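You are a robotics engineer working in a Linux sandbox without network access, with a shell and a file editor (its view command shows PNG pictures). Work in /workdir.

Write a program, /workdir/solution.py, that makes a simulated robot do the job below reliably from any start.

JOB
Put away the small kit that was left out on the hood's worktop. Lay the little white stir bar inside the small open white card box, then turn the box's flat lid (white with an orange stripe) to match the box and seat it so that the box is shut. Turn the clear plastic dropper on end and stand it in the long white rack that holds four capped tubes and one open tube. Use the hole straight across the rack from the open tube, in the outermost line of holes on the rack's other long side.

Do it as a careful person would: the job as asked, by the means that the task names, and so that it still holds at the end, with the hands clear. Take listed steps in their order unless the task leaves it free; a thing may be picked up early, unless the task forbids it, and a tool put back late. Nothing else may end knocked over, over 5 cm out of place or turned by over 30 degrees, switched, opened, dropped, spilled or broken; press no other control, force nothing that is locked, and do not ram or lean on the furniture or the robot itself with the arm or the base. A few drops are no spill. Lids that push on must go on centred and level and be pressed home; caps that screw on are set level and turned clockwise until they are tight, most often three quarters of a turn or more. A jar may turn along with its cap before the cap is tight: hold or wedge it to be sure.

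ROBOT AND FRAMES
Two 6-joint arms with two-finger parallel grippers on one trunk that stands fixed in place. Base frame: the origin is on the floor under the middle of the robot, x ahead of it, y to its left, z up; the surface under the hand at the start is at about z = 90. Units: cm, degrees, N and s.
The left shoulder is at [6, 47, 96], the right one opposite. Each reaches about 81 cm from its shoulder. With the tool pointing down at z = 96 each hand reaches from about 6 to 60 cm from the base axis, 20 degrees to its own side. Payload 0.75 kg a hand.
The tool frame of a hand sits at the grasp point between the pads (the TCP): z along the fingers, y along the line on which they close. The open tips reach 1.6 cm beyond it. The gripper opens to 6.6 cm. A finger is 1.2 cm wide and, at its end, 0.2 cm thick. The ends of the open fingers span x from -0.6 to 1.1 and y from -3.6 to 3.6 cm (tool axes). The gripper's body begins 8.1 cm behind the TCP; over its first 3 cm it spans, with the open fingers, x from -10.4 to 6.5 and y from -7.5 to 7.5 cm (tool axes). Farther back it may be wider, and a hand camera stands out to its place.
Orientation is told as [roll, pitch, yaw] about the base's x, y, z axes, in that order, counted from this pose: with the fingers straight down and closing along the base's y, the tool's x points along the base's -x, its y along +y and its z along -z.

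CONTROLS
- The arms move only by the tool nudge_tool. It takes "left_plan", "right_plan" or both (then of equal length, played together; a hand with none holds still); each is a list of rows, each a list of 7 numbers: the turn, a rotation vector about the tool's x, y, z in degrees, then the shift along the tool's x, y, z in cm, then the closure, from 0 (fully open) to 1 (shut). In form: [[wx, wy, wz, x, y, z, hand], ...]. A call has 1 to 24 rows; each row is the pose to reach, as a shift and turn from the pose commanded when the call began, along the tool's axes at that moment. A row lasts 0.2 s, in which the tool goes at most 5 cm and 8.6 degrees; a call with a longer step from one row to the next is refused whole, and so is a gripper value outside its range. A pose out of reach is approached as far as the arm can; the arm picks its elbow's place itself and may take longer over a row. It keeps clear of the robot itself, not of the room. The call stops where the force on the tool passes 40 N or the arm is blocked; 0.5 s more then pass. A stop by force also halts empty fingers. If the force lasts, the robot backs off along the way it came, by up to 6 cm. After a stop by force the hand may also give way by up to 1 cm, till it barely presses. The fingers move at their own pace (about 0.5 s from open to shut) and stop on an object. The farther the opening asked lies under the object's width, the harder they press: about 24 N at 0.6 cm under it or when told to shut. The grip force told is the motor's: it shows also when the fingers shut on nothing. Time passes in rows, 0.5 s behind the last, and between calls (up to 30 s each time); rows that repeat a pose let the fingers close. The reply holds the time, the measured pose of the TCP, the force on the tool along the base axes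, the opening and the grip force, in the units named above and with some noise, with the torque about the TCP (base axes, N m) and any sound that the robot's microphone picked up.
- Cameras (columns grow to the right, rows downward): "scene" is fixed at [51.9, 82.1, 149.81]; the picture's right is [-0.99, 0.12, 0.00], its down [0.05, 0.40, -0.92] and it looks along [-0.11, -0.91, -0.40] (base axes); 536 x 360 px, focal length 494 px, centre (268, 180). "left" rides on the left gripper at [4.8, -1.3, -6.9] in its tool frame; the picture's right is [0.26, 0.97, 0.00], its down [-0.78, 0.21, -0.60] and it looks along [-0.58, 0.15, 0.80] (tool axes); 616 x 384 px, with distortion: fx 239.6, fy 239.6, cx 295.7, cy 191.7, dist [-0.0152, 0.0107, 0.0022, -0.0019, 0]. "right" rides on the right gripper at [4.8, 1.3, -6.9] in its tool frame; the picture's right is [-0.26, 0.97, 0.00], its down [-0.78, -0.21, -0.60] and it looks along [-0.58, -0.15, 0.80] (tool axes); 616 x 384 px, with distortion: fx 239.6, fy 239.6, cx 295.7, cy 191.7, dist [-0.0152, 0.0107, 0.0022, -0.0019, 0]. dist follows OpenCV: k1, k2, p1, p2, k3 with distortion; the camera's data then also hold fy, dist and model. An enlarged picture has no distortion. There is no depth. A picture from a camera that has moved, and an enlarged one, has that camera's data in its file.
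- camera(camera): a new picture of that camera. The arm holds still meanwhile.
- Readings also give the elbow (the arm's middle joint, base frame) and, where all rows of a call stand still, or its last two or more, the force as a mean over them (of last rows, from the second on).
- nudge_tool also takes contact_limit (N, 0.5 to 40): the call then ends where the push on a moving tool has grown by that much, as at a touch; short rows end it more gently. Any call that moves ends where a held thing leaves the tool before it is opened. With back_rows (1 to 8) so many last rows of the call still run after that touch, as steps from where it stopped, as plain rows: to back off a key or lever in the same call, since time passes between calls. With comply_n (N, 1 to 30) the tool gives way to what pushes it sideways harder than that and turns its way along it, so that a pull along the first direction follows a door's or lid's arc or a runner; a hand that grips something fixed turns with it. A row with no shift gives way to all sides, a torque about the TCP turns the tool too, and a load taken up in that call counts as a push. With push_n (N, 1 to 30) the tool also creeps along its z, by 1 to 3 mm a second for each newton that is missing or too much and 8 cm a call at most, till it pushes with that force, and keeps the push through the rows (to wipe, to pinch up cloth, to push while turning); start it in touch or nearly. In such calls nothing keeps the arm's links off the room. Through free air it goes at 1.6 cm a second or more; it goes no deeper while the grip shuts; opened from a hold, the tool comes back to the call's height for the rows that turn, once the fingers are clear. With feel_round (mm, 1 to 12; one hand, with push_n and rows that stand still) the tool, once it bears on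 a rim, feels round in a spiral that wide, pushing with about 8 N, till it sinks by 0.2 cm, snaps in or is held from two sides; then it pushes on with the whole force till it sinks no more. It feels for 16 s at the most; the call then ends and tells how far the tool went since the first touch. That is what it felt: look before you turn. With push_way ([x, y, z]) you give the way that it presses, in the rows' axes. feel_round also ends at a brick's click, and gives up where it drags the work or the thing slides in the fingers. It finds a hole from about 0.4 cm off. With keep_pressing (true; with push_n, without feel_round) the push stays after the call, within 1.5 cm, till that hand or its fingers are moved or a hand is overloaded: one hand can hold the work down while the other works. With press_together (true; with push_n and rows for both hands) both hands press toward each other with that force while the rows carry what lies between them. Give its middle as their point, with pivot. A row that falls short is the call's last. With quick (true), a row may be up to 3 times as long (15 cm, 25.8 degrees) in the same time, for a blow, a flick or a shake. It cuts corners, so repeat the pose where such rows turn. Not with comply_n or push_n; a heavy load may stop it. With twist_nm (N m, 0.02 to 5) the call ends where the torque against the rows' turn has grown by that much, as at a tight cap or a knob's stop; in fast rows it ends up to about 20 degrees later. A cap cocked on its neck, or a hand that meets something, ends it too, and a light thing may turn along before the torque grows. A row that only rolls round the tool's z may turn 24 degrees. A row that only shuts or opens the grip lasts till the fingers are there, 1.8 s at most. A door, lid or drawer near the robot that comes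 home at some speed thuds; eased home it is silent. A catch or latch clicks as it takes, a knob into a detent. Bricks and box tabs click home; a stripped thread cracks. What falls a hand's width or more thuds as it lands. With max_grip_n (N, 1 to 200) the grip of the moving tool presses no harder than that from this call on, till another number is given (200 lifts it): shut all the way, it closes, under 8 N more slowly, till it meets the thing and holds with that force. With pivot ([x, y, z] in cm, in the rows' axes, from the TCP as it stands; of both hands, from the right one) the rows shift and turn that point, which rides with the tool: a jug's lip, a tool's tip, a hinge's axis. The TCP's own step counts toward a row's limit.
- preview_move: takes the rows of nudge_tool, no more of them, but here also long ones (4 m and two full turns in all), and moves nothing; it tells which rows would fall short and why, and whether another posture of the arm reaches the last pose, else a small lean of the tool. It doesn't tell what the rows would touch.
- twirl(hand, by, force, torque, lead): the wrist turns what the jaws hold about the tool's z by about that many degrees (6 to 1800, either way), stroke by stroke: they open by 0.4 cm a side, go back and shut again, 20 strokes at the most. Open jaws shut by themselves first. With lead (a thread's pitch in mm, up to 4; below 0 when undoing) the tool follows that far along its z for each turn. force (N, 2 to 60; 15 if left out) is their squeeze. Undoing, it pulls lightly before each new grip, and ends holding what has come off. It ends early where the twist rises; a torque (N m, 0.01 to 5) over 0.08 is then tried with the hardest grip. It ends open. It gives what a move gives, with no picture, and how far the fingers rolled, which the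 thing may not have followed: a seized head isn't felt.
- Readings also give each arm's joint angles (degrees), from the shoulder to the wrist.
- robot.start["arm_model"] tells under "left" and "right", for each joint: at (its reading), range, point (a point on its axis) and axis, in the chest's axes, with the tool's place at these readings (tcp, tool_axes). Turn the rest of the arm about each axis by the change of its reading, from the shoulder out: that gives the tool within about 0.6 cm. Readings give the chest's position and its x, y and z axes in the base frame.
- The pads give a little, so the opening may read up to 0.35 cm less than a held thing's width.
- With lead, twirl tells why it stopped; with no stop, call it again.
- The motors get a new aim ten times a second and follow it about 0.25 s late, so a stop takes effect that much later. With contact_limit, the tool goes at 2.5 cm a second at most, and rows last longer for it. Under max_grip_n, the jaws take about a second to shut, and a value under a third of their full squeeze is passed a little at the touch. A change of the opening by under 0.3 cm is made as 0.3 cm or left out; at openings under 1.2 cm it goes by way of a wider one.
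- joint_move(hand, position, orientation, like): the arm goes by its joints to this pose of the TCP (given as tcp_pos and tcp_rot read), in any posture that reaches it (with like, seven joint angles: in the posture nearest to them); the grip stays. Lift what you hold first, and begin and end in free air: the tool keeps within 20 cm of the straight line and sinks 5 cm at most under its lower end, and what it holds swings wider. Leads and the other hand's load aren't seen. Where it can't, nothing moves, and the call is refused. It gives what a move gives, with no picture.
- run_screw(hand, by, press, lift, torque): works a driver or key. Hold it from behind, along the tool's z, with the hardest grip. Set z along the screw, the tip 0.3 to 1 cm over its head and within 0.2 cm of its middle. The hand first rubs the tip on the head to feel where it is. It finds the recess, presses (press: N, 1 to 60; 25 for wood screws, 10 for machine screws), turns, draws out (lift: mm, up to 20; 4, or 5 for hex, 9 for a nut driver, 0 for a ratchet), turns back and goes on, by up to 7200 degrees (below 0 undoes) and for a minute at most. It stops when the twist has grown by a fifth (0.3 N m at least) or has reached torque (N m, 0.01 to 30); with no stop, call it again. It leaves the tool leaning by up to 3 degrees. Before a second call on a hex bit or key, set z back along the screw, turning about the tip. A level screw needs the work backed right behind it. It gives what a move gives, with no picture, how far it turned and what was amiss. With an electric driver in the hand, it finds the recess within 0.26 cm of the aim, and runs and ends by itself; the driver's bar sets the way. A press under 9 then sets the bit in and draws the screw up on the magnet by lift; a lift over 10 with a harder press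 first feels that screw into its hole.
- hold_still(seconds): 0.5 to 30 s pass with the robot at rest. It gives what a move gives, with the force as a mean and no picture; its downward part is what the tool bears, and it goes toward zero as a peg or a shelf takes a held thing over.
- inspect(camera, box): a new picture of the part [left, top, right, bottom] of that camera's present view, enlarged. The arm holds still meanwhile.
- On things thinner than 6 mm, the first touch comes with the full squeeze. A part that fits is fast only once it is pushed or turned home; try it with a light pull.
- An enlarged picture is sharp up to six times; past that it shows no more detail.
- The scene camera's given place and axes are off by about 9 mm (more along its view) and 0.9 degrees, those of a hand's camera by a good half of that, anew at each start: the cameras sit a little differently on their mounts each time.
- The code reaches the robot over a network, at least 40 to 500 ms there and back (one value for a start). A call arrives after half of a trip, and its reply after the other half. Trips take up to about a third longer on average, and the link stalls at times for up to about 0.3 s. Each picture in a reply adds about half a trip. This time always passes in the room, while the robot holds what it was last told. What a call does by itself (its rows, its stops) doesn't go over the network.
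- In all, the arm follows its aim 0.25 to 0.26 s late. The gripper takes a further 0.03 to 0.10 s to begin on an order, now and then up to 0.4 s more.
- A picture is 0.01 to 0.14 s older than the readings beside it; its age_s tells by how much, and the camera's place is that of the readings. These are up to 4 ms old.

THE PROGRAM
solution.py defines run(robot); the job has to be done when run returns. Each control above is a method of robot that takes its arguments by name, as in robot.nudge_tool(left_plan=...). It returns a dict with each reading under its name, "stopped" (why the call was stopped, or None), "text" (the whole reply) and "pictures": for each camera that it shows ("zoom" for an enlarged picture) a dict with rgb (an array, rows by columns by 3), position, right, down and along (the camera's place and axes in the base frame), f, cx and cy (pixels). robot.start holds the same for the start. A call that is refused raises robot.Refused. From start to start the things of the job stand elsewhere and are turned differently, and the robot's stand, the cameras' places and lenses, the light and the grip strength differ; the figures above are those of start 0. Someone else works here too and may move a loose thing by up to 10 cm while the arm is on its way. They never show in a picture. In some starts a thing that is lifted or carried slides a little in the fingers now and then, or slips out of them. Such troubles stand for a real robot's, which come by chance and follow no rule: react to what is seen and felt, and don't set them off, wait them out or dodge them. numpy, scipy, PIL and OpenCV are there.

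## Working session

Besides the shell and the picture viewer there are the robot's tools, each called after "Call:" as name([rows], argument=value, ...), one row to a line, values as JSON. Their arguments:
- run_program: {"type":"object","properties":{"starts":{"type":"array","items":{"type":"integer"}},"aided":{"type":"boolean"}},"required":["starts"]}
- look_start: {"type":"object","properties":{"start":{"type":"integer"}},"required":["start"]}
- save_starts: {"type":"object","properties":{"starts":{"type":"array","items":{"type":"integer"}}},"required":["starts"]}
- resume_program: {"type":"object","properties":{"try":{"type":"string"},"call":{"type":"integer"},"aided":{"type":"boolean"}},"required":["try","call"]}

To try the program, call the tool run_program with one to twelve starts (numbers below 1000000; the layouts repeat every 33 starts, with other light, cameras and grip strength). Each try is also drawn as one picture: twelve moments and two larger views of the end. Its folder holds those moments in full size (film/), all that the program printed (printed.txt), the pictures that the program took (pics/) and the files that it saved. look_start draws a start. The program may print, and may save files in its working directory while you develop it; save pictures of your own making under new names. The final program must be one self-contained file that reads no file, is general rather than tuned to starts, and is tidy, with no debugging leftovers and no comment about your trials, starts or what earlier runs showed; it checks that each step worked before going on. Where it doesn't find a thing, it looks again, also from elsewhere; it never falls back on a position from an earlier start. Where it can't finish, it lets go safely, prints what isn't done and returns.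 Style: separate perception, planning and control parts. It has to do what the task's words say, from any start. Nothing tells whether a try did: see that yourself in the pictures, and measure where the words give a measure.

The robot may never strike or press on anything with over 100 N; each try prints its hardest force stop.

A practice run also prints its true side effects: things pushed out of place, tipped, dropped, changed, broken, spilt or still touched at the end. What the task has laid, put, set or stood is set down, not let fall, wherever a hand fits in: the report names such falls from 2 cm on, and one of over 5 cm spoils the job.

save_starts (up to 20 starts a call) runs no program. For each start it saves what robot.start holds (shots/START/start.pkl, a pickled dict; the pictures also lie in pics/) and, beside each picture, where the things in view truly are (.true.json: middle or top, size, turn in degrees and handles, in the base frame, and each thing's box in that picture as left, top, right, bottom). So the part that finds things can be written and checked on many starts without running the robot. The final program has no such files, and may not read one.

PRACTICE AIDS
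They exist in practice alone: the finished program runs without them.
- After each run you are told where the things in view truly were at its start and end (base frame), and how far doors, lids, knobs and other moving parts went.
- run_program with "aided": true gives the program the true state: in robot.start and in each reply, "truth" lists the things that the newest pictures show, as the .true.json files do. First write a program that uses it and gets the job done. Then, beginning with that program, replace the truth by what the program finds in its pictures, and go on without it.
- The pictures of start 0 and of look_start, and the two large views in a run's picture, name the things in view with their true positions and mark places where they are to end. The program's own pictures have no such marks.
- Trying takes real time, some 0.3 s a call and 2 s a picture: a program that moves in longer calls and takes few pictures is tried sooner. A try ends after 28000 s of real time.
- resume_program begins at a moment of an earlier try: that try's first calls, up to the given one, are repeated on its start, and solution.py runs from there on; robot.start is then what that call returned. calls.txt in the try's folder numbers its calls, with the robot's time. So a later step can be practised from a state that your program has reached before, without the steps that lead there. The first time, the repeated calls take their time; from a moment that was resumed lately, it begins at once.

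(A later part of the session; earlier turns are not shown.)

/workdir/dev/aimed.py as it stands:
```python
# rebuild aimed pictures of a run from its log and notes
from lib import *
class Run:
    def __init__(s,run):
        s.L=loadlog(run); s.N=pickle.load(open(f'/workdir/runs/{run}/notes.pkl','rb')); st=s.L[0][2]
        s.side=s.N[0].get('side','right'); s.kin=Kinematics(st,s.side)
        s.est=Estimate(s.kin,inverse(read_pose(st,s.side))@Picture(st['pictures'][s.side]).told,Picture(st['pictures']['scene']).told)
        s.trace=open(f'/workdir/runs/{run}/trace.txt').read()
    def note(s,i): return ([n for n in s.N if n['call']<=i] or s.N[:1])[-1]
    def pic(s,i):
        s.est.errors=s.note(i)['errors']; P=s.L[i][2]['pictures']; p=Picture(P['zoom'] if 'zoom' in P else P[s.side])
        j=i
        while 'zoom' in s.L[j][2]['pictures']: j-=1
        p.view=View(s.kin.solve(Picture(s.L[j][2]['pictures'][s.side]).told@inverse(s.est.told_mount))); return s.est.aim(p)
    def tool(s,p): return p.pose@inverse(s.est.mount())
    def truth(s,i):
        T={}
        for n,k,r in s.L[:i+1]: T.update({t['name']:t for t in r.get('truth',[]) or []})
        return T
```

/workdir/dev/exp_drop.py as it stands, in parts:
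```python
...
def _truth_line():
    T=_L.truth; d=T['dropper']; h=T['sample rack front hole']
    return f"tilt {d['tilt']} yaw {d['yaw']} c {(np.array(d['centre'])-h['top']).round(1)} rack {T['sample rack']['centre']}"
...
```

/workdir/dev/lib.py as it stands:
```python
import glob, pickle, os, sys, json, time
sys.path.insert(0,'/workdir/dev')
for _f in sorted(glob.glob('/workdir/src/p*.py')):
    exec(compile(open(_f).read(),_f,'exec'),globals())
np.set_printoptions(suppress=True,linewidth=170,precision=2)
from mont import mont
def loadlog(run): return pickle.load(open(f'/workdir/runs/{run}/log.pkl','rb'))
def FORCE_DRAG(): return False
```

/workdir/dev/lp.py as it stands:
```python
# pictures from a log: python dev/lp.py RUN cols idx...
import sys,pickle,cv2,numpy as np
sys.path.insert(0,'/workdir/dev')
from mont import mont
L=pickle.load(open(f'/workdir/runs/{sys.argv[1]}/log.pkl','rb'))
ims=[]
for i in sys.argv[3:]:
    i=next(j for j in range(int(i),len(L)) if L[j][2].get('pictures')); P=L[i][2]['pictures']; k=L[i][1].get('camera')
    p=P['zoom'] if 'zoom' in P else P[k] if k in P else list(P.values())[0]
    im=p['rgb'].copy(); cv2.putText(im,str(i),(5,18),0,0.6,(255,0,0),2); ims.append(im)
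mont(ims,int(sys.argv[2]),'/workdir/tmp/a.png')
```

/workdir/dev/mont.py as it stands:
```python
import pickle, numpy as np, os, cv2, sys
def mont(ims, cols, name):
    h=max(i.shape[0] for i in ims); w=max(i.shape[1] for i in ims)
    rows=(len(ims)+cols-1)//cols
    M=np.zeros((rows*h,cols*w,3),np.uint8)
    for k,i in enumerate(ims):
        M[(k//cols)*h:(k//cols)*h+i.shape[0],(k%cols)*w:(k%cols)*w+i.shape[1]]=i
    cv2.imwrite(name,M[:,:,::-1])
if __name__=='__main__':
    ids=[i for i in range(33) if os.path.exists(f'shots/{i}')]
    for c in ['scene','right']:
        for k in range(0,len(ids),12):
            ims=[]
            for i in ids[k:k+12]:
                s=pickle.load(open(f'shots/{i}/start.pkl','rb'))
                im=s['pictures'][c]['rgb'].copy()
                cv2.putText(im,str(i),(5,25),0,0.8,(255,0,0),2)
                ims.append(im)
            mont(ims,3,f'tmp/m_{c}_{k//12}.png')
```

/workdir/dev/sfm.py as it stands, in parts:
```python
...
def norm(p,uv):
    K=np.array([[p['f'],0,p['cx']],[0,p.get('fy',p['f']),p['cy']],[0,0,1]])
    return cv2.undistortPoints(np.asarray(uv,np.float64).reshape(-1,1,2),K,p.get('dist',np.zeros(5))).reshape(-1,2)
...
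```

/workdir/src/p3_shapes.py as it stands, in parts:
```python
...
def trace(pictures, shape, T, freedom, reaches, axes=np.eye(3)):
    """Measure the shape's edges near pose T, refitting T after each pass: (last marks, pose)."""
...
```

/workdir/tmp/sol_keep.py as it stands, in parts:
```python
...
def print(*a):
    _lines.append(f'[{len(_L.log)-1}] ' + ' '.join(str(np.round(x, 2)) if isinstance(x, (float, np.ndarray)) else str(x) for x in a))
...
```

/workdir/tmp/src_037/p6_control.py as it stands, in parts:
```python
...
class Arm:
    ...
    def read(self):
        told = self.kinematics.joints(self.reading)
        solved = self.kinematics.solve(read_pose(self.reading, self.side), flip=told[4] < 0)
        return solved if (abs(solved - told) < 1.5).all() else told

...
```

```bash
cd /workdir && cat > /tmp/t.py <<'EOF'
from aimed import *
R=Run('028_start37')
for i in range(34,62):
    n,k,r=R.L[i]; t={x['name']:x for x in r.get('truth',[])}; b=t.get('indicator paper box')
    print(i,n,len(k.get('right_plan',[])),r.get('t'),r.get('right_width'),r.get('right_tcp_pos'),r.get('right_tcp_rot'),r.get('right_force'),b and (b['centre'],b['yaw']),r.get('heard'))
EOF
dev/x /tmp/t.py; sed -n 24,36p runs/028_start37/trace.txt | cut -c1-120; python dev/lp.py 028_start37 2 37 41 59 62
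```

```text
34 inspect 0 None None None None None ([46.5, -8.7, 91.3], 61.0) None
35 nudge_tool 5 81.2 4.0 [47.76, -10.61, 100.52] [12.5, -0.2, -17.6] [-17.9, -15.1, -7.1] ([46.5, -8.7, 91.3], 61.0) None
36 nudge_tool 10 83.8 4.0 [46.82, -17.99, 95.98] [-5.2, -18.6, -4.1] [15.8, 13.8, 1.2] ([51.6, -13.9, 91.3], 66.0) None
37 camera 0 None None None None None ([51.6, -13.9, 91.3], 66.0) None
38 inspect 0 None None None None None ([51.6, -13.9, 91.3], 66.0) None
39 nudge_tool 5 86.0 2.11 [46.79, -17.99, 96.01] [-5.2, -18.7, -3.8] [9.5, 7.4, -3.4] ([51.6, -13.9, 91.3], 66.0) None
40 nudge_tool 2 87.0 2.11 [46.88, -18.05, 95.49] [-5.0, -18.6, -4.7] [1.7, 1.6, 6.6] ([51.6, -13.9, 91.3], 66.0) None
41 camera 0 None None None None None ([51.6, -13.9, 91.3], 66.0) None
42 inspect 0 None None None None None ([51.6, -13.9, 91.3], 66.0) None
43 nudge_tool 4 88.9 2.11 [46.89, -18.19, 93.73] [-4.9, -18.5, -4.5] [1.7, 2.4, 6.5] ([51.6, -13.9, 91.3], 66.0) None
44 nudge_tool 2 89.8 2.11 [46.83, -18.18, 93.59] [-5.1, -18.4, -4.6] [-10.8, -11.2, -2.0] ([51.6, -13.9, 91.3], 66.0) None
45 nudge_tool 2 90.8 2.11 [46.8, -18.3, 93.61] [-5.6, -18.3, -4.1] [-5.3, -3.9, -3.6] ([51.6, -13.9, 91.3], 66.0) None
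46 nudge_tool 2 91.8 2.11 [46.91, -18.23, 93.7] [-5.2, -18.5, -4.6] [-5.9, -6.2, -3.1] ([51.6, -13.9, 91.3], 66.0) None
47 nudge_tool 3 93.0 2.11 [46.87, -18.23, 92.6] [-5.2, -18.5, -4.5] [1.2, 1.8, 6.0] ([51.6, -13.9, 91.3], 66.0) None
48 nudge_tool 2 94.0 2.11 [46.86, -18.21, 92.49] [-5.2, -18.4, -4.2] [7.6, 8.2, 1.3] ([51.6, -13.9, 91.3], 66.0) None
49 nudge_tool 2 94.9 2.11 [46.88, -18.21, 92.49] [-5.1, -18.6, -4.6] [3.7, 3.5, -1.9] ([51.6, -13.9, 91.3], 66.0) None
50 nudge_tool 2 95.9 2.11 [46.87, -18.22, 92.49] [-5.1, -18.5, -4.6] [3.5, 3.3, -1.8] ([51.6, -13.9, 91.3], 66.0) None
51 nudge_tool 2 96.9 2.11 [46.9, -18.25, 92.51] [-5.3, -18.6, -4.2] [5.1, 4.5, -1.6] ([51.6, -13.9, 91.3], 66.0) None
52 nudge_tool 3 98.0 2.11 [46.92, -18.25, 92.12] [-5.0, -18.4, -4.5] [0.0, 1.7, 5.5] ([51.6, -13.9, 91.3], 66.0) None
53 nudge_tool 2 99.0 2.11 [46.96, -18.32, 91.96] [-5.2, -18.6, -4.4] [7.1, 7.0, 2.5] ([51.6, -13.9, 91.3], 66.0) None
54 nudge_tool 2 100.0 2.04 [46.96, -18.3, 91.92] [-5.2, -18.7, -4.3] [2.0, 3.4, 11.3] ([51.6, -13.9, 91.3], 66.0) None
55 nudge_tool 5 102.2 0.89 [46.94, -17.95, 91.84] [-4.4, -19.0, -4.5] [0.5, 2.4, 7.9] ([51.6, -13.9, 91.3], 66.0) None
56 nudge_tool 5 103.7 0.89 [46.86, -18.12, 94.24] [-5.3, -18.4, -4.2] [1.2, 0.8, -8.3] ([51.6, -13.9, 91.3], 66.0) None
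57 nudge_tool 24 109.3 0.89 [49.6, -11.87, 95.16] [2.3, -7.2, 53.1] [-8.7, -5.5, -6.6] ([55.2, -7.4, 91.3], 66.0) None
58 nudge_tool 2 110.3 0.89 [49.23, -11.91, 95.57] [2.8, -6.7, 57.0] [-14.0, -9.8, -4.1] ([55.2, -7.4, 91.3], 66.0) None
59 camera 0 None None None None None ([55.2, -7.4, 91.3], 66.0) None
60 inspect 0 None None None None None ([55.2, -7.4, 91.3], 66.0) None
61 nudge_tool 24 116.3 0.89 [50.6, -11.71, 97.74] [18.4, -2.3, -12.1] [22.1, 16.0, 4.3] ([55.2, -7.4, 91.3], 66.0) None
[31]   observe lid True missing []
[31] > study box
[31] travel 2
[34]   observe box True missing []
[34] > pick stir bar InBox
[35] travel 2
[38]   observe stir bar True missing []
[39] travel 2
[42]   observe stir bar True missing []
[54] touch 0.08 [-0.08 -0.08 -0.08 -0.06  0.21 -0.06]
[55] width 0.89
[56] > set_down InBox
[56] travel low
```

View /workdir/tmp/a.png

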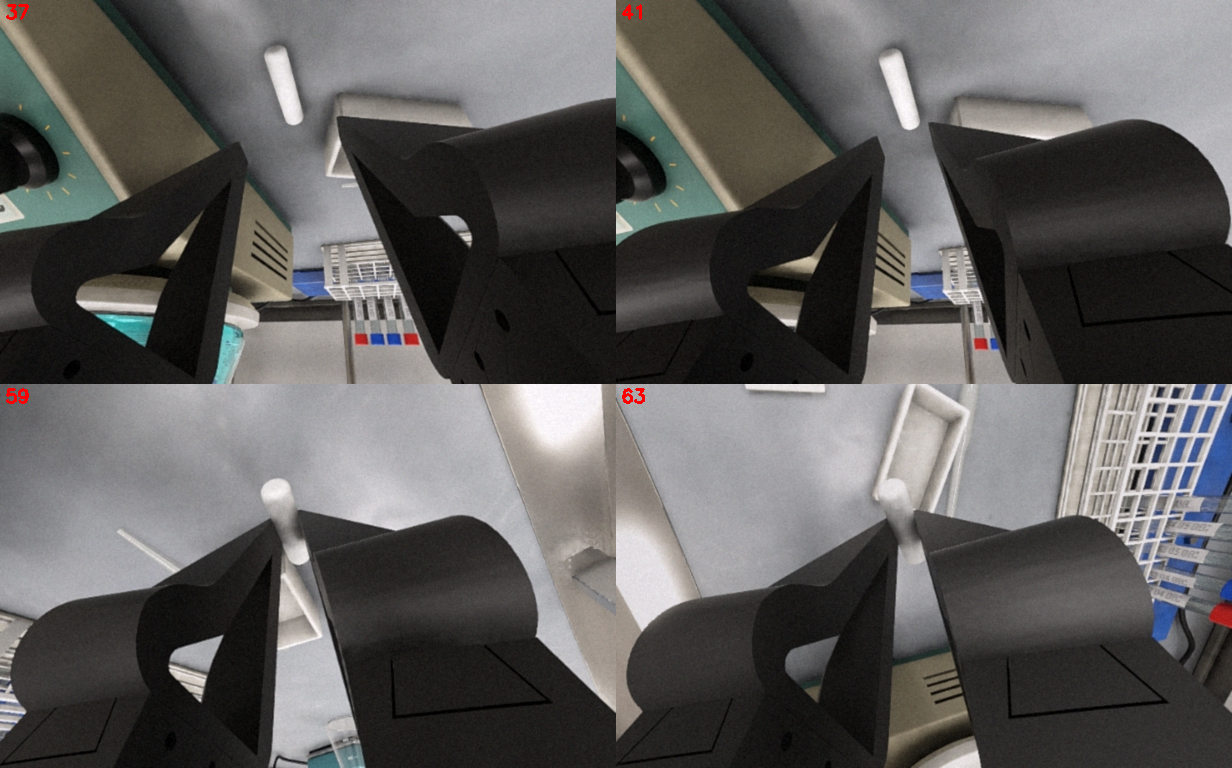

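```bash
cd /workdir && cat > /tmp/t.py <<'EOF'
from aimed import *
import glob
seen=set()
for d in sorted(glob.glob('/workdir/runs/02[0-8]_*')+glob.glob('/workdir/runs/038_*'))[::-1]:
    run=d.split('/')[-1]
    try: L=loadlog(run); tr=open(d+'/trace.txt').read().split('\n')
    except Exception as e: continue
    last={}; side='left' if run.endswith('t32') else 'right'; tcp=None
    for i,(n,k,r) in enumerate(L):
        prev=tcp; tcp=r.get(side+'_tcp_pos',tcp)
        for t in r.get('truth',[]) or []:
            if t['name'] in('indicator paper box','sample rack'):
                c=np.array(t['centre']); o=last.get(t['name']); last[t['name']]=c
                if o is not None and np.linalg.norm(c-o)>2.5:
                    ph=[l for l in tr if re.match(r'\[\d+\] > (pick|set_down|study|let|press)',l) and int(l[1:].split(']')[0])<i]
                    if ph and ('set_down OnTable' in ph[-1] and 'pick box' in ph[-2]): continue
                    print(run[1:].replace('_start','/'),i,f"t={r.get('t')}",t['name'][-4:],'move',(c-o)[:2].round(1),'tcp-box',(np.array(prev)-o).round(0),(np.array(tcp)-o).round(0),ph[-1].split('> ')[1] if ph else '')
EOF
dev/x /tmp/t.py
```

```text
38/58 37 t=126.4  box move [ 2.9 -4.9] tcp-box [-3. -2.  9.] [-2. -1.  7.] pick box OnTable
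38/40 38 t=102.0  box move [-5.7  1.6] tcp-box [-0.  0. 10.] [-2. -6.  5.] pick stir bar InBox
38/38 39 t=106.8  box move [ 5.7 -6.7] tcp-box [ 4.  2. 10.] [-6. -5.  4.] pick stir bar InBox
38/27 32 t=95.3  box move [ 5.8 -0.1] tcp-box [14. -2. 11.] [0. 6. 8.] study lid
28/57 38 t=103.0  box move [3.9 3.1] tcp-box [-1. -3.  9.] [ 1. -3.  5.] pick box OnTable
28/37 36 t=83.8  box move [ 5.1 -5.2] tcp-box [ 1. -2.  9.] [ 0. -9.  5.] pick stir bar InBox
28/37 57 t=109.3  box move [3.6 6.5] tcp-box [-5. -4.  3.] [-2.  2.  4.] set_down InBox
27/30 36 t=107.8  box move [ 5.1 -0.5] tcp-box [ 3. -2. 10.] [ 1. -8.  4.] pick stir bar InBox
27/30 182 t=380.6  box move [-0.1  2.5] tcp-box [-1. -1.  3.] [-1.  2.  2.] press_home ndarray
27/30 184 t=383.8  box move [ 0.9 -3.3] tcp-box [-0. -1.  2.] [ 0. -4.  2.] press_home ndarray
27/29 35 t=95.6  box move [-4.6 -7.6] tcp-box [-2. -1.  9.] [-11.  -1.   5.] pick stir bar InBox
27/22 33 t=120.5  box move [ 8.1 -2.4] tcp-box [-2. -2.  9.] [-2. -1.  6.] pick box OnTable
27/22 156 t=357.2  box move [ 2.1 -1.3] tcp-box [ 0. -0.  3.] [ 2. -1.  2.] press_home ndarray
27/21 35 t=105.5  box move [0.1 5.8] tcp-box [-2. -2.  8.] [-14.  -1.   5.] pick stir bar InBox
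27/0 119 t=220.5  box move [ 0.2 -2.5] tcp-box [0. 0. 3.] [ 0. -2.  3.] press_home ndarray
26/2 261 t=518.7  box move [2.2 1.3] tcp-box [ 0. -0.  2.] [3. 1. 2.] press_home ndarray
26/2 263 t=520.9  box move [0.1 0. ] tcp-box [ 0. -0.  2.] [ 0. -0.  5.] press_home ndarray
26/2 265 t=526.7  box move [2.9 5.7] tcp-box [ 0. -0.  3.] [3. 6. 3.] set_down OnBox bool
26/2 268 t=534.0  box move [-16.2  -8.2] tcp-box [ 0. -0.  3.] [-16.  -7.   3.] set_down OnBox bool
26/2 269 t=539.6  box move [-7.4 -0.9] tcp-box [0. 1. 2.] [-9. -0.  2.] set_down OnBox bool
26/2 270 t=543.7  box move [3.8 8.3] tcp-box [-1.  1.  2.] [2. 7. 1.] set_down OnBox bool
26/2 272 t=549.2  box move [-1.2 -3.4] tcp-box [-2. -1.  1.] [-3. -4.  1.] set_down OnBox bool
26/2 274 t=556.8  box move [ 0.2 -9.3] tcp-box [-1. -1.  2.] [-1. -9.  3.] set_down OnBox bool
26/2 275 t=561.0  box move [ 0.6 -2.8] tcp-box [-1. -0.  2.] [-0. -3.  5.] set_down OnBox bool
26/2 277 t=567.8  box move [0.2 3.9] tcp-box [-1.  0.  2.] [-1.  3.  1.] set_down OnBox bool
26/2 278 t=572.0  box move [-0.3  6.1] tcp-box [-2. -1.  2.] [-1.  4.  0.] set_down OnBox bool
26/2 280 t=578.9  box move [1.8 8.4] tcp-box [-1. -2.  1.] [0. 8. 0.] set_down OnBox bool
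26/2 281 t=584.4  box move [23.8 -9.8] tcp-box [-1. -1.  2.] [ 23. -10.   5.] set_down OnBox bool
26/2 282 t=587.2  box move [ 5.9 -2.4] tcp-box [-1. -1.  2.] [ 5. -3.  3.] set_down OnBox bool
26/2 284 t=593.9  box move [-4.8  0.8] tcp-box [-1. -0.  2.] [-5.  2.  1.] set_down OnBox bool
26/2 285 t=599.4  box move [ 5.1 -0.7] tcp-box [-0.  1.  2.] [ 6. -1.  3.] set_down OnBox bool
26/2 286 t=603.5  box move [ 4.8 -0.6] tcp-box [ 1. -0.  2.] [ 5. -2.  3.] set_down OnBox bool
26/2 288 t=611.7  box move [-17.2   1.2] tcp-box [-0. -1.  2.] [-18.   0.   4.] set_down OnBox bool
26/2 289 t=617.3  box move [-15.8  -9.9] tcp-box [-0. -1.  2.] [-17. -11.   6.] set_down OnBox bool
26/2 292 t=625.6  box move [ 2.  12.3] tcp-box [-1. -1.  2.] [ 1. 12. -0.] set_down OnBox bool
26/2 293 t=630.1  box move [-5.8 13.1] tcp-box [-1. -0.  2.] [-8. 12. -3.] set_down OnBox bool
26/2 295 t=637.0  box move [ 1.8 -4.2] tcp-box [-2. -1.  1.] [ 1. -4.  3.] set_down OnBox bool
26/2 296 t=642.7  box move [ 8.3 -6.1] tcp-box [-1.  0.  2.] [ 8. -7.  5.] set_down OnBox bool
26/2 297 t=645.7  box move [12.5 -8.1] tcp-box [-0. -1.  2.] [11. -8.  4.] set_down OnBox bool
26/2 299 t=652.4  box move [-8.4 -2.7] tcp-box [-1. -0.  2.] [-9. -3.  2.] set_down OnBox bool
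26/2 302 t=661.8  box move [-6.3  2.9] tcp-box [-1. -0.  2.] [-8.  2. -0.] set_down OnBox bool
26/2 303 t=666.0  box move [-5.8  0.8] tcp-box [-2. -1.  2.] [-7. -1.  3.] set_down OnBox bool
26/2 305 t=672.7  box move [0.6 2.4] tcp-box [-1. -2.  1.] [-1.  2. -1.] set_down OnBox bool
26/2 306 t=676.8  box move [0.5 4.7] tcp-box [-2. -0.  2.] [-1.  5.  3.] set_down OnBox bool
26/2 308 t=683.6  box move [10.6  3.9] tcp-box [-1. -0.  2.] [10.  4.  1.] set_down OnBox bool
26/2 309 t=688.9  box move [19.6 -8.7] tcp-box [-1. -0.  2.] [19. -9.  4.] set_down OnBox bool
26/2 311 t=695.6  box move [-4.8  0.9] tcp-box [-1. -0.  2.] [-5.  2.  1.] set_down OnBox bool
26/2 312 t=701.1  box move [ 5.1 -0.7] tcp-box [-0.  1.  2.] [ 6. -1.  3.] set_down OnBox bool
26/2 313 t=705.3  box move [ 4.8 -0.5] tcp-box [ 1. -0.  2.] [ 5. -2.  3.] set_down OnBox bool
26/2 315 t=708.9  box move [0. 0.] tcp-box [-0. -1.  2.] [-0. -1.  5.] set_down OnBox bool
26/2 317 t=716.1  box move [-16.6   3.6] tcp-box [-0. -1.  2.] [-17.   3.   4.] set_down OnBox bool
26/2 318 t=721.7  box move [-13.2  -2.8] tcp-box [-1. -0.  2.] [-15.  -4.   2.] set_down OnBox bool
26/2 319 t=725.6  box move [-6.8 -2.8] tcp-box [-2. -1.  2.] [-8. -4. -0.] set_down OnBox bool
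26/2 321 t=732.4  box move [ 1.  -0.1] tcp-box [-1. -2.  1.] [-0. -1. -1.] set_down OnBox bool
26/2 322 t=738.0  box move [1.5 2.1] tcp-box [-1. -1.  2.] [1. 1. 2.] set_down OnBox bool
26/2 325 t=745.7  box move [15.6 -2.8] tcp-box [-1. -2.  2.] [15. -3.  4.] set_down OnBox bool
26/2 326 t=747.0  box move [ 2.4 -0.5] tcp-box [-1. -0.  2.] [ 1. -1.  3.] set_down OnBox bool
26/2 328 t=753.8  box move [3.2 4. ] tcp-box [-1. -0.  2.] [3. 3. 3.] set_down OnBox bool
26/2 331 t=763.0  box move [-18.3  -2. ] tcp-box [-0. -1.  2.] [-19.  -2.  -3.] set_down OnBox bool
26/2 332 t=766.9  box move [-5.5 -4.6] tcp-box [-1. -0.  2.] [-7. -5.  6.] set_down OnBox bool
26/2 334 t=774.0  box move [-2.4  7.5] tcp-box [-1.  0.  2.] [-4.  7. -2.] set_down OnBox bool
26/2 335 t=778.1  box move [ 0.4 13.7] tcp-box [-2. -0.  2.] [-1. 13.  2.] set_down OnBox bool
26/2 337 t=784.9  box move [18.7 -7. ] tcp-box [-2. -1.  1.] [18. -7.  3.] set_down OnBox bool
26/2 338 t=789.5  box move [14.7 -8.2] tcp-box [-1. -0.  2.] [14. -9.  3.] set_down OnBox bool
26/2 340 t=796.3  box move [-4.8  0.9] tcp-box [-1. -0.  2.] [-5.  2.  1.] set_down OnBox bool
26/2 341 t=801.8  box move [ 4.9 -0.6] tcp-box [-0.  1.  2.] [ 6. -1.  3.] set_down OnBox bool
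26/2 342 t=806.2  box move [ 5.1 -0.6] tcp-box [ 1. -0.  2.] [ 5. -2.  3.] set_down OnBox bool
26/2 344 t=814.5  box move [-17.4   3.6] tcp-box [-0. -1.  2.] [-18.   3.   5.] set_down OnBox bool
26/2 345 t=820.1  box move [-13.3  -3.1] tcp-box [-1. -0.  2.] [-15.  -4.   3.] set_down OnBox bool
26/2 346 t=823.6  box move [-5.8 -2.4] tcp-box [-2. -1.  2.] [-7. -4.  0.] set_down OnBox bool
26/2 348 t=830.3  box move [ 0.9 -0.1] tcp-box [-1. -2.  1.] [-0. -1. -1.] set_down OnBox bool
26/2 349 t=835.8  box move [1.5 2. ] tcp-box [-1. -1.  2.] [1. 0. 2.] set_down OnBox bool
26/2 352 t=843.6  box move [15.8 -2.6] tcp-box [-1. -2.  2.] [15. -3.  4.] set_down OnBox bool
26/2 353 t=845.0  box move [ 2.4 -0.6] tcp-box [-1. -0.  2.] [ 1. -1.  3.] set_down OnBox bool
26/2 355 t=851.8  box move [-8.4 -2.3] tcp-box [-1. -0.  2.] [-9. -3.  2.] set_down OnBox bool
26/2 358 t=856.6  box move [ 0.  -0.1] tcp-box [-1. -0.  2.] [-1. -0.  5.] set_down OnBox bool
26/2 360 t=863.7  box move [-12.3  -0.1] tcp-box [-1. -0.  2.] [-13.  -0.  -1.] set_down OnBox bool
26/2 363 t=871.6  box move [-2.2  7.4] tcp-box [-1.  0.  2.] [-4.  7. -2.] set_down OnBox bool
26/2 364 t=875.8  box move [ 0.6 13.7] tcp-box [-2. -0.  2.] [-1. 13.  2.] set_down OnBox bool
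26/2 366 t=882.7  box move [18.4 -7. ] tcp-box [-2. -1.  1.] [17. -7.  3.] set_down OnBox bool
26/2 367 t=887.2  box move [14.9 -8.3] tcp-box [-1. -0.  2.] [14. -9.  3.] set_down OnBox bool
26/2 369 t=894.0  box move [-4.9  0.9] tcp-box [-1. -0.  2.] [-5.  2.  1.] set_down OnBox bool
26/2 370 t=899.5  box move [ 4.8 -0.5] tcp-box [-0.  1.  2.] [ 5. -1.  3.] set_down OnBox bool
26/2 371 t=903.8  box move [ 5.  -0.5] tcp-box [ 1. -0.  2.] [ 5. -2.  3.] set_down OnBox bool
26/2 373 t=912.5  box move [-17.4   3.4] tcp-box [-0. -1.  2.] [-18.   3.   5.] set_down OnBox bool
26/2 374 t=918.0  box move [-13.3  -3.1] tcp-box [-1. -0.  2.] [-15.  -4.   3.] set_down OnBox bool
26/2 375 t=921.6  box move [-5.8 -2.4] tcp-box [-2. -1.  2.] [-7. -4.  0.] set_down OnBox bool
26/2 377 t=928.5  box move [ 1.  -0.1] tcp-box [-1. -2.  1.] [-0. -1. -1.] set_down OnBox bool
26/2 378 t=934.0  box move [1.5 2.1] tcp-box [-1. -1.  2.] [1. 1. 2.] set_down OnBox bool
26/2 381 t=941.8  box move [15.6 -2.7] tcp-box [-1. -2.  2.] [15. -3.  4.] set_down OnBox bool
26/2 382 t=943.2  box move [ 2.4 -0.4] tcp-box [-1. -0.  2.] [ 1. -1.  3.] set_down OnBox bool
26/2 384 t=950.1  box move [-8.4 -2.5] tcp-box [-1. -0.  2.] [-9. -3.  2.] set_down OnBox bool
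26/2 387 t=959.5  box move [-12.1  -0.1] tcp-box [-1. -0.  2.] [-13.  -0.   1.] set_down OnBox bool
26/2 390 t=967.3  box move [-2.4  7.5] tcp-box [-1.  0.  2.] [-4.  7. -2.] set_down OnBox bool
26/2 391 t=971.4  box move [ 0.5 13.7] tcp-box [-2. -0.  2.] [-1. 13.  2.] set_down OnBox bool
26/2 393 t=978.4  box move [18.5 -6.9] tcp-box [-2. -1.  1.] [18. -7.  3.] set_down OnBox bool
26/2 394 t=982.9  box move [14.6 -8.3] tcp-box [-1. -0.  2.] [14. -9.  3.] set_down OnBox bool
26/2 396 t=989.6  box move [-4.8  0.9] tcp-box [-1. -0.  2.] [-5.  2.  0.] set_down OnBox bool
26/2 397 t=995.1  box move [ 5.  -0.6] tcp-box [-0.  1.  2.] [ 6. -1.  3.] set_down OnBox bool
26/2 398 t=999.5  box move [ 5.  -0.7] tcp-box [ 1. -0.  2.] [ 5. -2.  3.] set_down OnBox bool
26/2 400 t=1003.5  box move [0.1 0. ] tcp-box [-0. -1.  2.] [-0. -1.  5.] set_down OnBox bool
26/2 402 t=1010.7  box move [-16.5   3.6] tcp-box [-0. -1.  2.] [-17.   3.   4.] set_down OnBox bool
26/2 403 t=1016.3  box move [-13.3  -2.7] tcp-box [-1. -0.  2.] [-15.  -4.   2.] set_down OnBox bool
26/2 404 t=1020.2  box move [-6.8 -2.7] tcp-box [-2. -1.  2.] [-8. -4. -1.] set_down OnBox bool
26/2 406 t=1027.2  box move [1.1 0. ] tcp-box [-1. -2.  1.] [-0. -1. -1.] set_down OnBox bool
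26/2 410 t=1040.7  box move [14.5 -2.3] tcp-box [-1. -2.  2.] [14. -3.  4.] set_down OnBox bool
26/2 411 t=1042.3  box move [ 3.6 -0.8] tcp-box [-1. -0.  2.] [ 2. -1.  3.] set_down OnBox bool
26/2 413 t=1049.2  box move [-8.4 -2.5] tcp-box [-1. -0.  2.] [-9. -3.  2.] set_down OnBox bool
26/2 416 t=1058.3  box move [-12.4   0.1] tcp-box [-1. -0.  2.] [-13.   0.   1.] set_down OnBox bool
26/2 419 t=1066.1  box move [-2.3  7.4] tcp-box [-1.  0.  2.] [-4.  7. -1.] set_down OnBox bool
26/2 420 t=1070.3  box move [ 0.6 13.8] tcp-box [-2. -0.  2.] [-1. 13.  2.] set_down OnBox bool
26/2 422 t=1077.1  box move [18.4 -7.1] tcp-box [-2. -1.  1.] [17. -8.  3.] set_down OnBox bool
26/2 423 t=1081.6  box move [14.7 -8.2] tcp-box [-1. -0.  2.] [14. -9.  3.] set_down OnBox bool
26/2 425 t=1088.2  box move [-4.8  0.9] tcp-box [-1. -0.  2.] [-5.  2.  1.] set_down OnBox bool
26/2 426 t=1093.8  box move [ 4.9 -0.6] tcp-box [-0.  1.  2.] [ 6. -1.  3.] set_down OnBox bool
26/2 427 t=1098.1  box move [ 5.  -0.6] tcp-box [ 1. -0.  2.] [ 5. -2.  3.] set_down OnBox bool
26/2 429 t=1106.5  box move [-17.4   3.3] tcp-box [-0. -1.  2.] [-18.   3.   5.] set_down OnBox bool
26/2 430 t=1112.0  box move [-13.2  -2.8] tcp-box [-1. -0.  2.] [-15.  -4.   3.] set_down OnBox bool
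26/2 431 t=1115.6  box move [-5.8 -2.5] tcp-box [-2. -1.  2.] [-7. -4.  0.] set_down OnBox bool
26/2 433 t=1122.5  box move [0.9 0. ] tcp-box [-1. -2.  1.] [-0. -1. -1.] set_down OnBox bool
26/2 437 t=1135.9  box move [15.7 -2.6] tcp-box [-1. -2.  2.] [15. -3.  5.] set_down OnBox bool
26/2 438 t=1137.3  box move [ 2.4 -0.5] tcp-box [-1. -0.  2.] [ 1. -1.  3.] set_down OnBox bool
26/2 440 t=1144.2  box move [-8.1 -2.5] tcp-box [-1. -0.  2.] [-9. -3.  2.] set_down OnBox bool
26/2 443 t=1149.1  box move [ 0.1 -0.1] tcp-box [-1. -0.  2.] [-1. -0.  5.] set_down OnBox bool
26/2 445 t=1156.3  box move [-12.4   0. ] tcp-box [-1. -0.  2.] [-13.  -0.  -2.] set_down OnBox bool
26/2 448 t=1164.1  box move [-2.2  7.5] tcp-box [-1.  0.  2.] [-4.  7. -1.] set_down OnBox bool
26/2 449 t=1168.2  box move [ 0.4 13.7] tcp-box [-2. -0.  2.] [-1. 13.  2.] set_down OnBox bool
26/2 451 t=1175.1  box move [18.7 -7.2] tcp-box [-2. -1.  1.] [18. -8.  3.] set_down OnBox bool
26/2 452 t=1179.7  box move [14.6 -7.9] tcp-box [-1. -0.  2.] [14. -8.  3.] set_down OnBox bool
26/2 454 t=1186.5  box move [-4.9  0.9] tcp-box [-1. -0.  2.] [-5.  2.  1.] set_down OnBox bool
26/2 455 t=1192.0  box move [ 5.  -0.6] tcp-box [-0.  1.  2.] [ 6. -1.  3.] set_down OnBox bool
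26/2 456 t=1196.4  box move [ 5.  -0.7] tcp-box [ 1. -0.  2.] [ 5. -2.  3.] set_down OnBox bool
26/2 458 t=1204.9  box move [-17.3   3.5] tcp-box [-0. -1.  2.] [-18.   3.   5.] set_down OnBox bool
26/2 459 t=1210.5  box move [-13.5  -3. ] tcp-box [-1. -0.  2.] [-15.  -4.   3.] set_down OnBox bool
26/2 460 t=1214.0  box move [-5.8 -2.4] tcp-box [-2. -1.  2.] [-7. -4.  0.] set_down OnBox bool
26/2 462 t=1221.0  box move [1.1 0. ] tcp-box [-1. -2.  1.] [-0. -1. -1.] set_down OnBox bool
26/2 463 t=1226.6  box move [1.5 2. ] tcp-box [-1. -1.  2.] [1. 0. 2.] set_down OnBox bool
26/2 466 t=1234.4  box move [15.6 -2.6] tcp-box [-1. -2.  2.] [14. -3.  4.] set_down OnBox bool
26/2 467 t=1235.7  box move [ 2.5 -0.6] tcp-box [-1. -0.  2.] [ 1. -1.  3.] set_down OnBox bool
26/2 469 t=1242.6  box move [-8.4 -2.4] tcp-box [-1. -0.  2.] [-9. -3.  2.] set_down OnBox bool
26/2 472 t=1251.9  box move [-12.2  -0.1] tcp-box [-1. -0.  2.] [-13.  -0.   1.] set_down OnBox bool
26/2 475 t=1259.9  box move [-2.3  7.5] tcp-box [-1.  0.  2.] [-4.  7. -1.] set_down OnBox bool
26/2 476 t=1264.0  box move [ 0.4 13.8] tcp-box [-2. -0.  2.] [-1. 13.  2.] set_down OnBox bool
26/2 478 t=1270.9  box move [18.6 -7.1] tcp-box [-2. -1.  1.] [18. -8.  3.] set_down OnBox bool
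26/2 479 t=1275.5  box move [14.8 -8.2] tcp-box [-1. -0.  2.] [14. -9.  3.] set_down OnBox bool
26/2 481 t=1282.2  box move [-4.8  0.8] tcp-box [-1. -0.  2.] [-5.  2.  1.] set_down OnBox bool
26/2 482 t=1287.9  box move [ 4.8 -0.5] tcp-box [-0.  1.  2.] [ 5. -1.  3.] set_down OnBox bool
26/2 483 t=1292.2  box move [ 5.  -0.8] tcp-box [ 1. -0.  2.] [ 5. -2.  3.] set_down OnBox bool
26/2 487 t=1303.4  box move [-16.9   3.5] tcp-box [-0. -1.  2.] [-18.   3.   4.] set_down OnBox bool
26/2 488 t=1309.0  box move [-13.3  -2.8] tcp-box [-1. -0.  2.] [-15.  -4.   2.] set_down OnBox bool
26/2 489 t=1312.8  box move [-6.2 -2.6] tcp-box [-2. -1.  2.] [-8. -4. -0.] set_down OnBox bool
26/2 491 t=1319.7  box move [1. 0.] tcp-box [-1. -2.  1.] [-0. -1. -0.] set_down OnBox bool
26/2 492 t=1325.2  box move [1.5 2. ] tcp-box [-1. -1.  2.] [1. 1. 2.] set_down OnBox bool
26/2 495 t=1333.0  box move [15.8 -2.8] tcp-box [-1. -2.  2.] [15. -3.  4.] set_down OnBox bool
26/2 498 t=1341.3  box move [-8.4 -2.3] tcp-box [-1. -0.  2.] [-9. -3.  2.] set_down OnBox bool
26/2 501 t=1350.5  box move [-12.2   0.1] tcp-box [-1. -0.  2.] [-13.   0.   1.] set_down OnBox bool
26/2 504 t=1358.4  box move [-2.3  7.5] tcp-box [-1.  0.  2.] [-4.  7. -2.] set_down OnBox bool
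26/2 505 t=1362.7  box move [ 0.6 13.6] tcp-box [-2. -0.  2.] [-1. 12.  2.] set_down OnBox bool
26/2 507 t=1369.7  box move [18.5 -7.2] tcp-box [-2. -1.  1.] [18. -8.  3.] set_down OnBox bool
26/2 508 t=1374.3  box move [14.7 -8. ] tcp-box [-1. -0.  2.] [14. -8.  3.] set_down OnBox bool
26/2 510 t=1381.1  box move [-4.9  1. ] tcp-box [-1. -0.  2.] [-5.  2.  1.] set_down OnBox bool
26/2 511 t=1386.6  box move [ 5.  -0.6] tcp-box [-0.  1.  2.] [ 6. -1.  3.] set_down OnBox bool
26/2 512 t=1391.0  box move [ 5.  -0.7] tcp-box [ 1. -0.  2.] [ 5. -2.  3.] set_down OnBox bool
26/2 514 t=1399.7  box move [-17.5   3.6] tcp-box [-0. -1.  2.] [-18.   3.   5.] set_down OnBox bool
26/2 515 t=1405.2  box move [-13.2  -3. ] tcp-box [-1. -0.  2.] [-15.  -4.   3.] set_down OnBox bool
26/2 516 t=1408.8  box move [-5.9 -2.4] tcp-box [-2. -1.  2.] [-7. -4.  0.] set_down OnBox bool
26/2 518 t=1415.9  box move [ 1.  -0.1] tcp-box [-1. -2.  1.] [-0. -1. -1.] set_down OnBox bool
26/2 522 t=1429.4  box move [15.9 -2.8] tcp-box [-1. -2.  2.] [15. -3.  5.] set_down OnBox bool
26/2 523 t=1430.8  box move [ 2.4 -0.6] tcp-box [-1. -0.  2.] [ 1. -1.  3.] set_down OnBox bool
26/2 525 t=1437.8  box move [-8.4 -2.2] tcp-box [-1. -0.  2.] [-9. -3.  2.] set_down OnBox bool
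26/2 528 t=1442.6  box move [0.1 0. ] tcp-box [-1. -0.  2.] [-1. -0.  5.] set_down OnBox bool
26/2 530 t=1449.7  box move [-12.5  -0.1] tcp-box [-1. -0.  2.] [-14.  -0.  -1.] set_down OnBox bool
26/2 533 t=1457.6  box move [-2.2  7.4] tcp-box [-1. -0.  2.] [-4.  7. -1.] set_down OnBox bool
26/2 534 t=1461.7  box move [ 0.5 13.8] tcp-box [-2. -0.  2.] [-1. 13.  2.] set_down OnBox bool
26/2 536 t=1468.6  box move [18.5 -7. ] tcp-box [-2. -1.  1.] [18. -7.  3.] set_down OnBox bool
26/2 537 t=1473.2  box move [14.8 -8.2] tcp-box [-1. -0.  2.] [14. -9.  3.] set_down OnBox bool
26/2 539 t=1479.9  box move [-4.9  0.9] tcp-box [-1. -0.  2.] [-5.  2.  1.] set_down OnBox bool
26/2 540 t=1485.5  box move [ 4.9 -0.6] tcp-box [-0.  1.  2.] [ 6. -1.  3.] set_down OnBox bool
26/2 541 t=1489.8  box move [ 4.9 -0.9] tcp-box [ 1. -0.  2.] [ 5. -2.  3.] set_down OnBox bool
26/2 543 t=1498.1  box move [-17.4   3.5] tcp-box [-0. -1.  2.] [-18.   3.   5.] set_down OnBox bool
26/2 544 t=1503.7  box move [-13.3  -2.9] tcp-box [-1. -0.  2.] [-15.  -4.   3.] set_down OnBox bool
26/2 545 t=1507.3  box move [-5.7 -2.5] tcp-box [-2. -1.  2.] [-7. -4.  0.] set_down OnBox bool
26/2 547 t=1514.2  box move [0.9 0.1] tcp-box [-1. -2.  1.] [-0. -1. -0.] set_down OnBox bool
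26/2 551 t=1527.7  box move [15.8 -2.7] tcp-box [-1. -2.  2.] [15. -3.  4.] set_down OnBox bool
26/2 552 t=1529.0  box move [ 2.4 -0.6] tcp-box [-1. -0.  2.] [ 1. -1.  3.] set_down OnBox bool
26/2 554 t=1536.0  box move [-8.4 -2.2] tcp-box [-1. -0.  2.] [-9. -3.  2.] set_down OnBox bool
26/2 557 t=1545.3  box move [-12.3  -0.1] tcp-box [-1. -0.  2.] [-13.  -0.   2.] set_down OnBox bool
26/2 560 t=1553.2  box move [-2.2  7.5] tcp-box [-1. -0.  2.] [-4.  7. -1.] set_down OnBox bool
26/2 561 t=1557.3  box move [ 0.6 13.6] tcp-box [-2. -0.  2.] [-1. 13.  2.] set_down OnBox bool
26/2 563 t=1564.2  box move [18.6 -7.1] tcp-box [-2. -1.  1.] [18. -8.  3.] set_down OnBox bool
26/2 564 t=1568.8  box move [14.6 -8.2] tcp-box [-1. -0.  2.] [14. -9.  3.] set_down OnBox bool
26/2 566 t=1575.5  box move [-4.8  1. ] tcp-box [-1. -0.  2.] [-5.  2.  1.] set_down OnBox bool
26/2 567 t=1581.0  box move [ 4.8 -0.6] tcp-box [-0.  1.  2.] [ 5. -1.  3.] set_down OnBox bool
26/2 568 t=1585.3  box move [ 5.  -0.6] tcp-box [ 1. -0.  2.] [ 5. -2.  3.] set_down OnBox bool
26/2 570 t=1589.2  box move [ 0.  -0.2] tcp-box [-0. -1.  2.] [-0. -1.  5.] set_down OnBox bool
26/2 572 t=1596.4  box move [-16.9   3.6] tcp-box [-0. -1.  2.] [-18.   3.   4.] set_down OnBox bool
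26/2 573 t=1601.9  box move [-13.2  -2.9] tcp-box [-1. -0.  2.] [-15.  -4.   2.] set_down OnBox bool
26/2 574 t=1605.7  box move [-6.3 -2.6] tcp-box [-2. -1.  2.] [-8. -4. -0.] set_down OnBox bool
26/2 577 t=1618.2  box move [1.6 2.1] tcp-box [-1. -1.  2.] [1. 1. 2.] set_down OnBox bool
26/2 580 t=1626.0  box move [15.6 -2.8] tcp-box [-1. -2.  2.] [15. -3.  4.] set_down OnBox bool
26/2 581 t=1627.4  box move [ 2.5 -0.6] tcp-box [-1. -0.  2.] [ 1. -1.  3.] set_down OnBox bool
26/2 583 t=1634.3  box move [-6.3  0.5] tcp-box [-1. -0.  2.] [-7.  0.  1.] set_down OnBox bool
26/2 584 t=1636.9  box move [-2.7  0.2] tcp-box [-1. -0.  2.] [-4.  0.  2.] set_down OnBox bool
26/2 586 t=1645.1  box move [-9.5  2.6] tcp-box [-1.  0.  2.] [-11.   2.  -2.] set_down OnBox bool
26/2 587 t=1649.6  box move [-2.1 -1.8] tcp-box [-1. -0.  2.] [-4. -3.  7.] set_down OnBox bool
26/2 589 t=1656.5  box move [5.3 5.6] tcp-box [-1. -2.  1.] [ 5.  5. -2.] set_down OnBox bool
26/2 590 t=1662.1  box move [16.2  6.9] tcp-box [-1. -1.  2.] [16.  5.  2.] set_down OnBox bool
26/2 591 t=1663.8  box move [ 4.3 -0.1] tcp-box [ 0. -2.  2.] [ 4. -2.  2.] set_down OnBox bool
26/2 593 t=1670.6  box move [-18.6  -9.4] tcp-box [ 0. -2.  2.] [-17.  -9.   4.] set_down OnBox bool
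26/2 594 t=1676.2  box move [14.9 -1.2] tcp-box [1. 0. 2.] [15. -0.  2.] set_down OnBox bool
26/2 595 t=1680.3  box move [9.2 0.5] tcp-box [-0.  1.  2.] [9. 0. 3.] set_down OnBox bool
26/2 597 t=1687.2  box move [-4.9  0.8] tcp-box [-1. -1.  2.] [-5.  2.  1.] set_down OnBox bool
26/2 598 t=1692.9  box move [ 5.3 -0.7] tcp-box [-0.  1.  2.] [ 6. -1.  2.] set_down OnBox bool
26/2 599 t=1697.0  box move [ 4.7 -0.8] tcp-box [ 1. -1.  2.] [ 4. -2.  3.] set_down OnBox bool
26/2 601 t=1705.6  box move [-17.3   3.5] tcp-box [-0. -1.  2.] [-18.   3.   5.] set_down OnBox bool
26/2 602 t=1711.1  box move [-13.3  -3. ] tcp-box [-1. -0.  2.] [-15.  -4.   3.] set_down OnBox bool
26/2 603 t=1714.7  box move [-5.8 -2.4] tcp-box [-2. -1.  2.] [-7. -4.  0.] set_down OnBox bool
26/2 605 t=1721.7  box move [1. 0.] tcp-box [-1. -2.  1.] [-0. -1. -0.] set_down OnBox bool
26/2 609 t=1735.1  box move [15.8 -2.6] tcp-box [-1. -1.  2.] [15. -3.  5.] set_down OnBox bool
26/2 610 t=1736.4  box move [ 2.4 -0.5] tcp-box [-1. -0.  2.] [ 1. -1.  3.] set_down OnBox bool
26/2 612 t=1743.3  box move [-6.4  0.4] tcp-box [-1. -0.  2.] [-7.  0.  1.] set_down OnBox bool
26/2 613 t=1745.8  box move [-2.7  0.2] tcp-box [-1.  0.  2.] [-4.  0.  2.] set_down OnBox bool
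26/2 615 t=1749.7  box move [ 0.  -0.1] tcp-box [-1.  0.  2.] [-1.  0.  5.] set_down OnBox bool
26/2 617 t=1756.8  box move [-9.4  2.7] tcp-box [-1.  0.  2.] [-11.   2.  -4.] set_down OnBox bool
26/2 618 t=1761.5  box move [-2.2 -1.9] tcp-box [-1. -0.  2.] [-4. -4.  6.] set_down OnBox bool
26/2 620 t=1768.5  box move [5.1 5.8] tcp-box [-1. -2.  1.] [ 5.  5. -2.] set_down OnBox bool
26/2 621 t=1774.0  box move [16.3  6.9] tcp-box [-1. -1.  2.] [16.  5.  2.] set_down OnBox bool
26/2 622 t=1775.8  box move [ 4.3 -0.1] tcp-box [ 0. -2.  2.] [ 4. -2.  2.] set_down OnBox bool
26/2 624 t=1782.6  box move [-18.6  -9.4] tcp-box [ 0. -2.  2.] [-17.  -9.   4.] set_down OnBox bool
26/2 625 t=1788.1  box move [14.9 -1.3] tcp-box [1. 0. 2.] [15. -1.  2.] set_down OnBox bool
26/2 626 t=1792.2  box move [9.1 0.5] tcp-box [-0.  1.  2.] [9. 0. 3.] set_down OnBox bool
26/2 628 t=1798.9  box move [-4.9  0.9] tcp-box [-1. -0.  2.] [-5.  2.  1.] set_down OnBox bool
26/2 629 t=1804.5  box move [ 5.2 -0.7] tcp-box [-0.  1.  2.] [ 6. -1.  3.] set_down OnBox bool
26/2 630 t=1808.6  box move [ 4.9 -0.8] tcp-box [ 1. -1.  3.] [ 5. -2.  3.] set_down OnBox bool
26/2 632 t=1817.0  box move [-17.4   3.6] tcp-box [-0. -1.  2.] [-18.   3.   5.] set_down OnBox bool
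26/2 633 t=1822.6  box move [-13.3  -3.1] tcp-box [-1. -0.  2.] [-15.  -4.   3.] set_down OnBox bool
26/2 634 t=1826.1  box move [-5.7 -2.5] tcp-box [-2. -1.  2.] [-7. -4.  0.] set_down OnBox bool
26/2 637 t=1838.7  box move [1.5 2. ] tcp-box [-1. -1.  2.] [1. 1. 2.] set_down OnBox bool
26/2 640 t=1846.6  box move [15.7 -2.8] tcp-box [-1. -2.  2.] [15. -3.  4.] set_down OnBox bool
26/2 641 t=1848.0  box move [ 2.4 -0.5] tcp-box [-1. -0.  2.] [ 1. -1.  3.] set_down OnBox bool
26/2 643 t=1854.9  box move [-6.3  0.4] tcp-box [-1. -0.  2.] [-7.  0.  1.] set_down OnBox bool
26/2 644 t=1857.5  box move [-2.7  0.1] tcp-box [-1. -0.  2.] [-4.  0.  2.] set_down OnBox bool
26/2 646 t=1866.1  box move [-9.4  2.7] tcp-box [-1.  0.  2.] [-11.   2.  -2.] set_down OnBox bool
26/2 647 t=1870.2  box move [-2.2 -2. ] tcp-box [-2. -0.  2.] [-4. -4.  7.] set_down OnBox bool
26/2 649 t=1877.3  box move [5.2 5.8] tcp-box [-1. -2.  1.] [ 5.  5. -2.] set_down OnBox bool
26/2 650 t=1882.8  box move [16.4  6.9] tcp-box [-1. -1.  2.] [17.  5.  2.] set_down OnBox bool
26/2 651 t=1884.6  box move [ 4.2 -0.1] tcp-box [ 0. -2.  2.] [ 4. -2.  2.] set_down OnBox bool
26/2 653 t=1891.7  box move [-18.5  -9.4] tcp-box [ 0. -2.  2.] [-17.  -9.   4.] set_down OnBox bool
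26/2 654 t=1897.2  box move [14.7 -1.2] tcp-box [1. 1. 2.] [14. -1.  2.] set_down OnBox bool
26/2 655 t=1901.4  box move [9.3 0.5] tcp-box [-0.  1.  2.] [9. 0. 3.] set_down OnBox bool
26/2 657 t=1908.2  box move [-4.9  0.9] tcp-box [-1. -0.  2.] [-5.  2.  1.] set_down OnBox bool
26/2 658 t=1913.7  box move [ 5.  -0.7] tcp-box [-0.  1.  2.] [ 6. -1.  2.] set_down OnBox bool
26/2 659 t=1918.0  box move [ 4.9 -0.7] tcp-box [ 1. -0.  2.] [ 5. -2.  3.] set_down OnBox bool
26/2 661 t=1922.0  box move [ 0.1 -0.1] tcp-box [-0. -1.  2.] [-0. -1.  5.] set_down OnBox bool
26/2 663 t=1929.2  box move [-16.6   3.7] tcp-box [-0. -1.  2.] [-17.   3.   4.] set_down OnBox bool
26/2 664 t=1934.8  box move [-13.3  -2.6] tcp-box [-1. -0.  2.] [-15.  -3.   2.] set_down OnBox bool
26/2 665 t=1938.7  box move [-6.6 -2.9] tcp-box [-2. -1.  2.] [-8. -4. -0.] set_down OnBox bool
26/2 667 t=1946.0  box move [1.1 0.2] tcp-box [-1. -2.  1.] [-0. -1. -0.] set_down OnBox bool
26/2 671 t=1959.5  box move [15.8 -2.7] tcp-box [-1. -2.  2.] [15. -3.  4.] set_down OnBox bool
26/2 672 t=1960.8  box move [ 2.4 -0.4] tcp-box [-1. -0.  2.] [ 1. -1.  3.] set_down OnBox bool
26/2 674 t=1967.8  box move [-6.2  0.3] tcp-box [-1. -0.  2.] [-7.  0.  1.] set_down OnBox bool
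26/2 675 t=1970.4  box move [-2.9  0.2] tcp-box [-1. -0.  2.] [-4.  0.  2.] set_down OnBox bool
26/2 677 t=1979.0  box move [-9.4  2.7] tcp-box [-1.  0.  2.] [-11.   2.  -2.] set_down OnBox bool
26/2 678 t=1983.1  box move [-2.2 -2. ] tcp-box [-2. -0.  2.] [-4. -4.  7.] set_down OnBox bool
26/2 680 t=1990.2  box move [5.2 5.7] tcp-box [-1. -2.  1.] [ 5.  5. -2.] set_down OnBox bool
26/2 681 t=1995.8  box move [16.4  6.9] tcp-box [-1. -1.  2.] [17.  5.  2.] set_down OnBox bool
26/2 682 t=1997.5  box move [ 4.3 -0.1] tcp-box [ 0. -2.  2.] [ 4. -2.  2.] set_down OnBox bool
26/2 684 t=2004.6  box move [ -8.  -11.3] tcp-box [-0. -2.  2.] [ -7. -11.   2.] set_down OnBox bool
26/2 685 t=2010.2  box move [-2.9 -8.6] tcp-box [ 1. -0.  2.] [-3. -7.  3.] set_down OnBox bool
26/2 686 t=2015.7  box move [14.5  8.3] tcp-box [-0.  1.  2.] [14.  7.  1.] set_down OnBox bool
26/2 689 t=2023.4  box move [-13.4  -3.5] tcp-box [-1. -1.  2.] [-14.  -3.   5.] set_down OnBox bool
26/2 690 t=2029.0  box move [9.8 2.3] tcp-box [-0.  1.  2.] [10.  2.  2.] set_down OnBox bool
26/2 691 t=2033.5  box move [10.   1.9] tcp-box [ 1. -0.  2.] [10.  1.  2.] set_down OnBox bool
26/2 693 t=2042.1  box move [-17.4   3.6] tcp-box [-0. -1.  2.] [-18.   3.   5.] set_down OnBox bool
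26/2 694 t=2047.7  box move [-13.3  -3.1] tcp-box [-1. -0.  2.] [-15.  -4.   3.] set_down OnBox bool
26/2 695 t=2051.2  box move [-5.7 -2.5] tcp-box [-2. -1.  2.] [-7. -4.  0.] set_down OnBox bool
26/2 697 t=2058.4  box move [1.  0.2] tcp-box [-1. -2.  1.] [-0. -1. -0.] set_down OnBox bool
26/2 701 t=2071.9  box move [15.8 -2.7] tcp-box [-1. -1.  2.] [15. -3.  5.] set_down OnBox bool
26/2 702 t=2073.3  box move [ 2.4 -0.6] tcp-box [-1. -0.  2.] [ 1. -1.  3.] set_down OnBox bool
26/2 704 t=2080.4  box move [-6.3  0.6] tcp-box [-1. -0.  2.] [-7.  1.  1.] set_down OnBox bool
26/2 705 t=2083.0  box move [-2.8  0.2] tcp-box [-1. -0.  2.] [-4.  0.  2.] set_down OnBox bool
25/2 34 t=95.3  box move [ 5. -6.] tcp-box [ 3. -1. 10.] [ 10. -11.   4.] pick stir bar InBox
```

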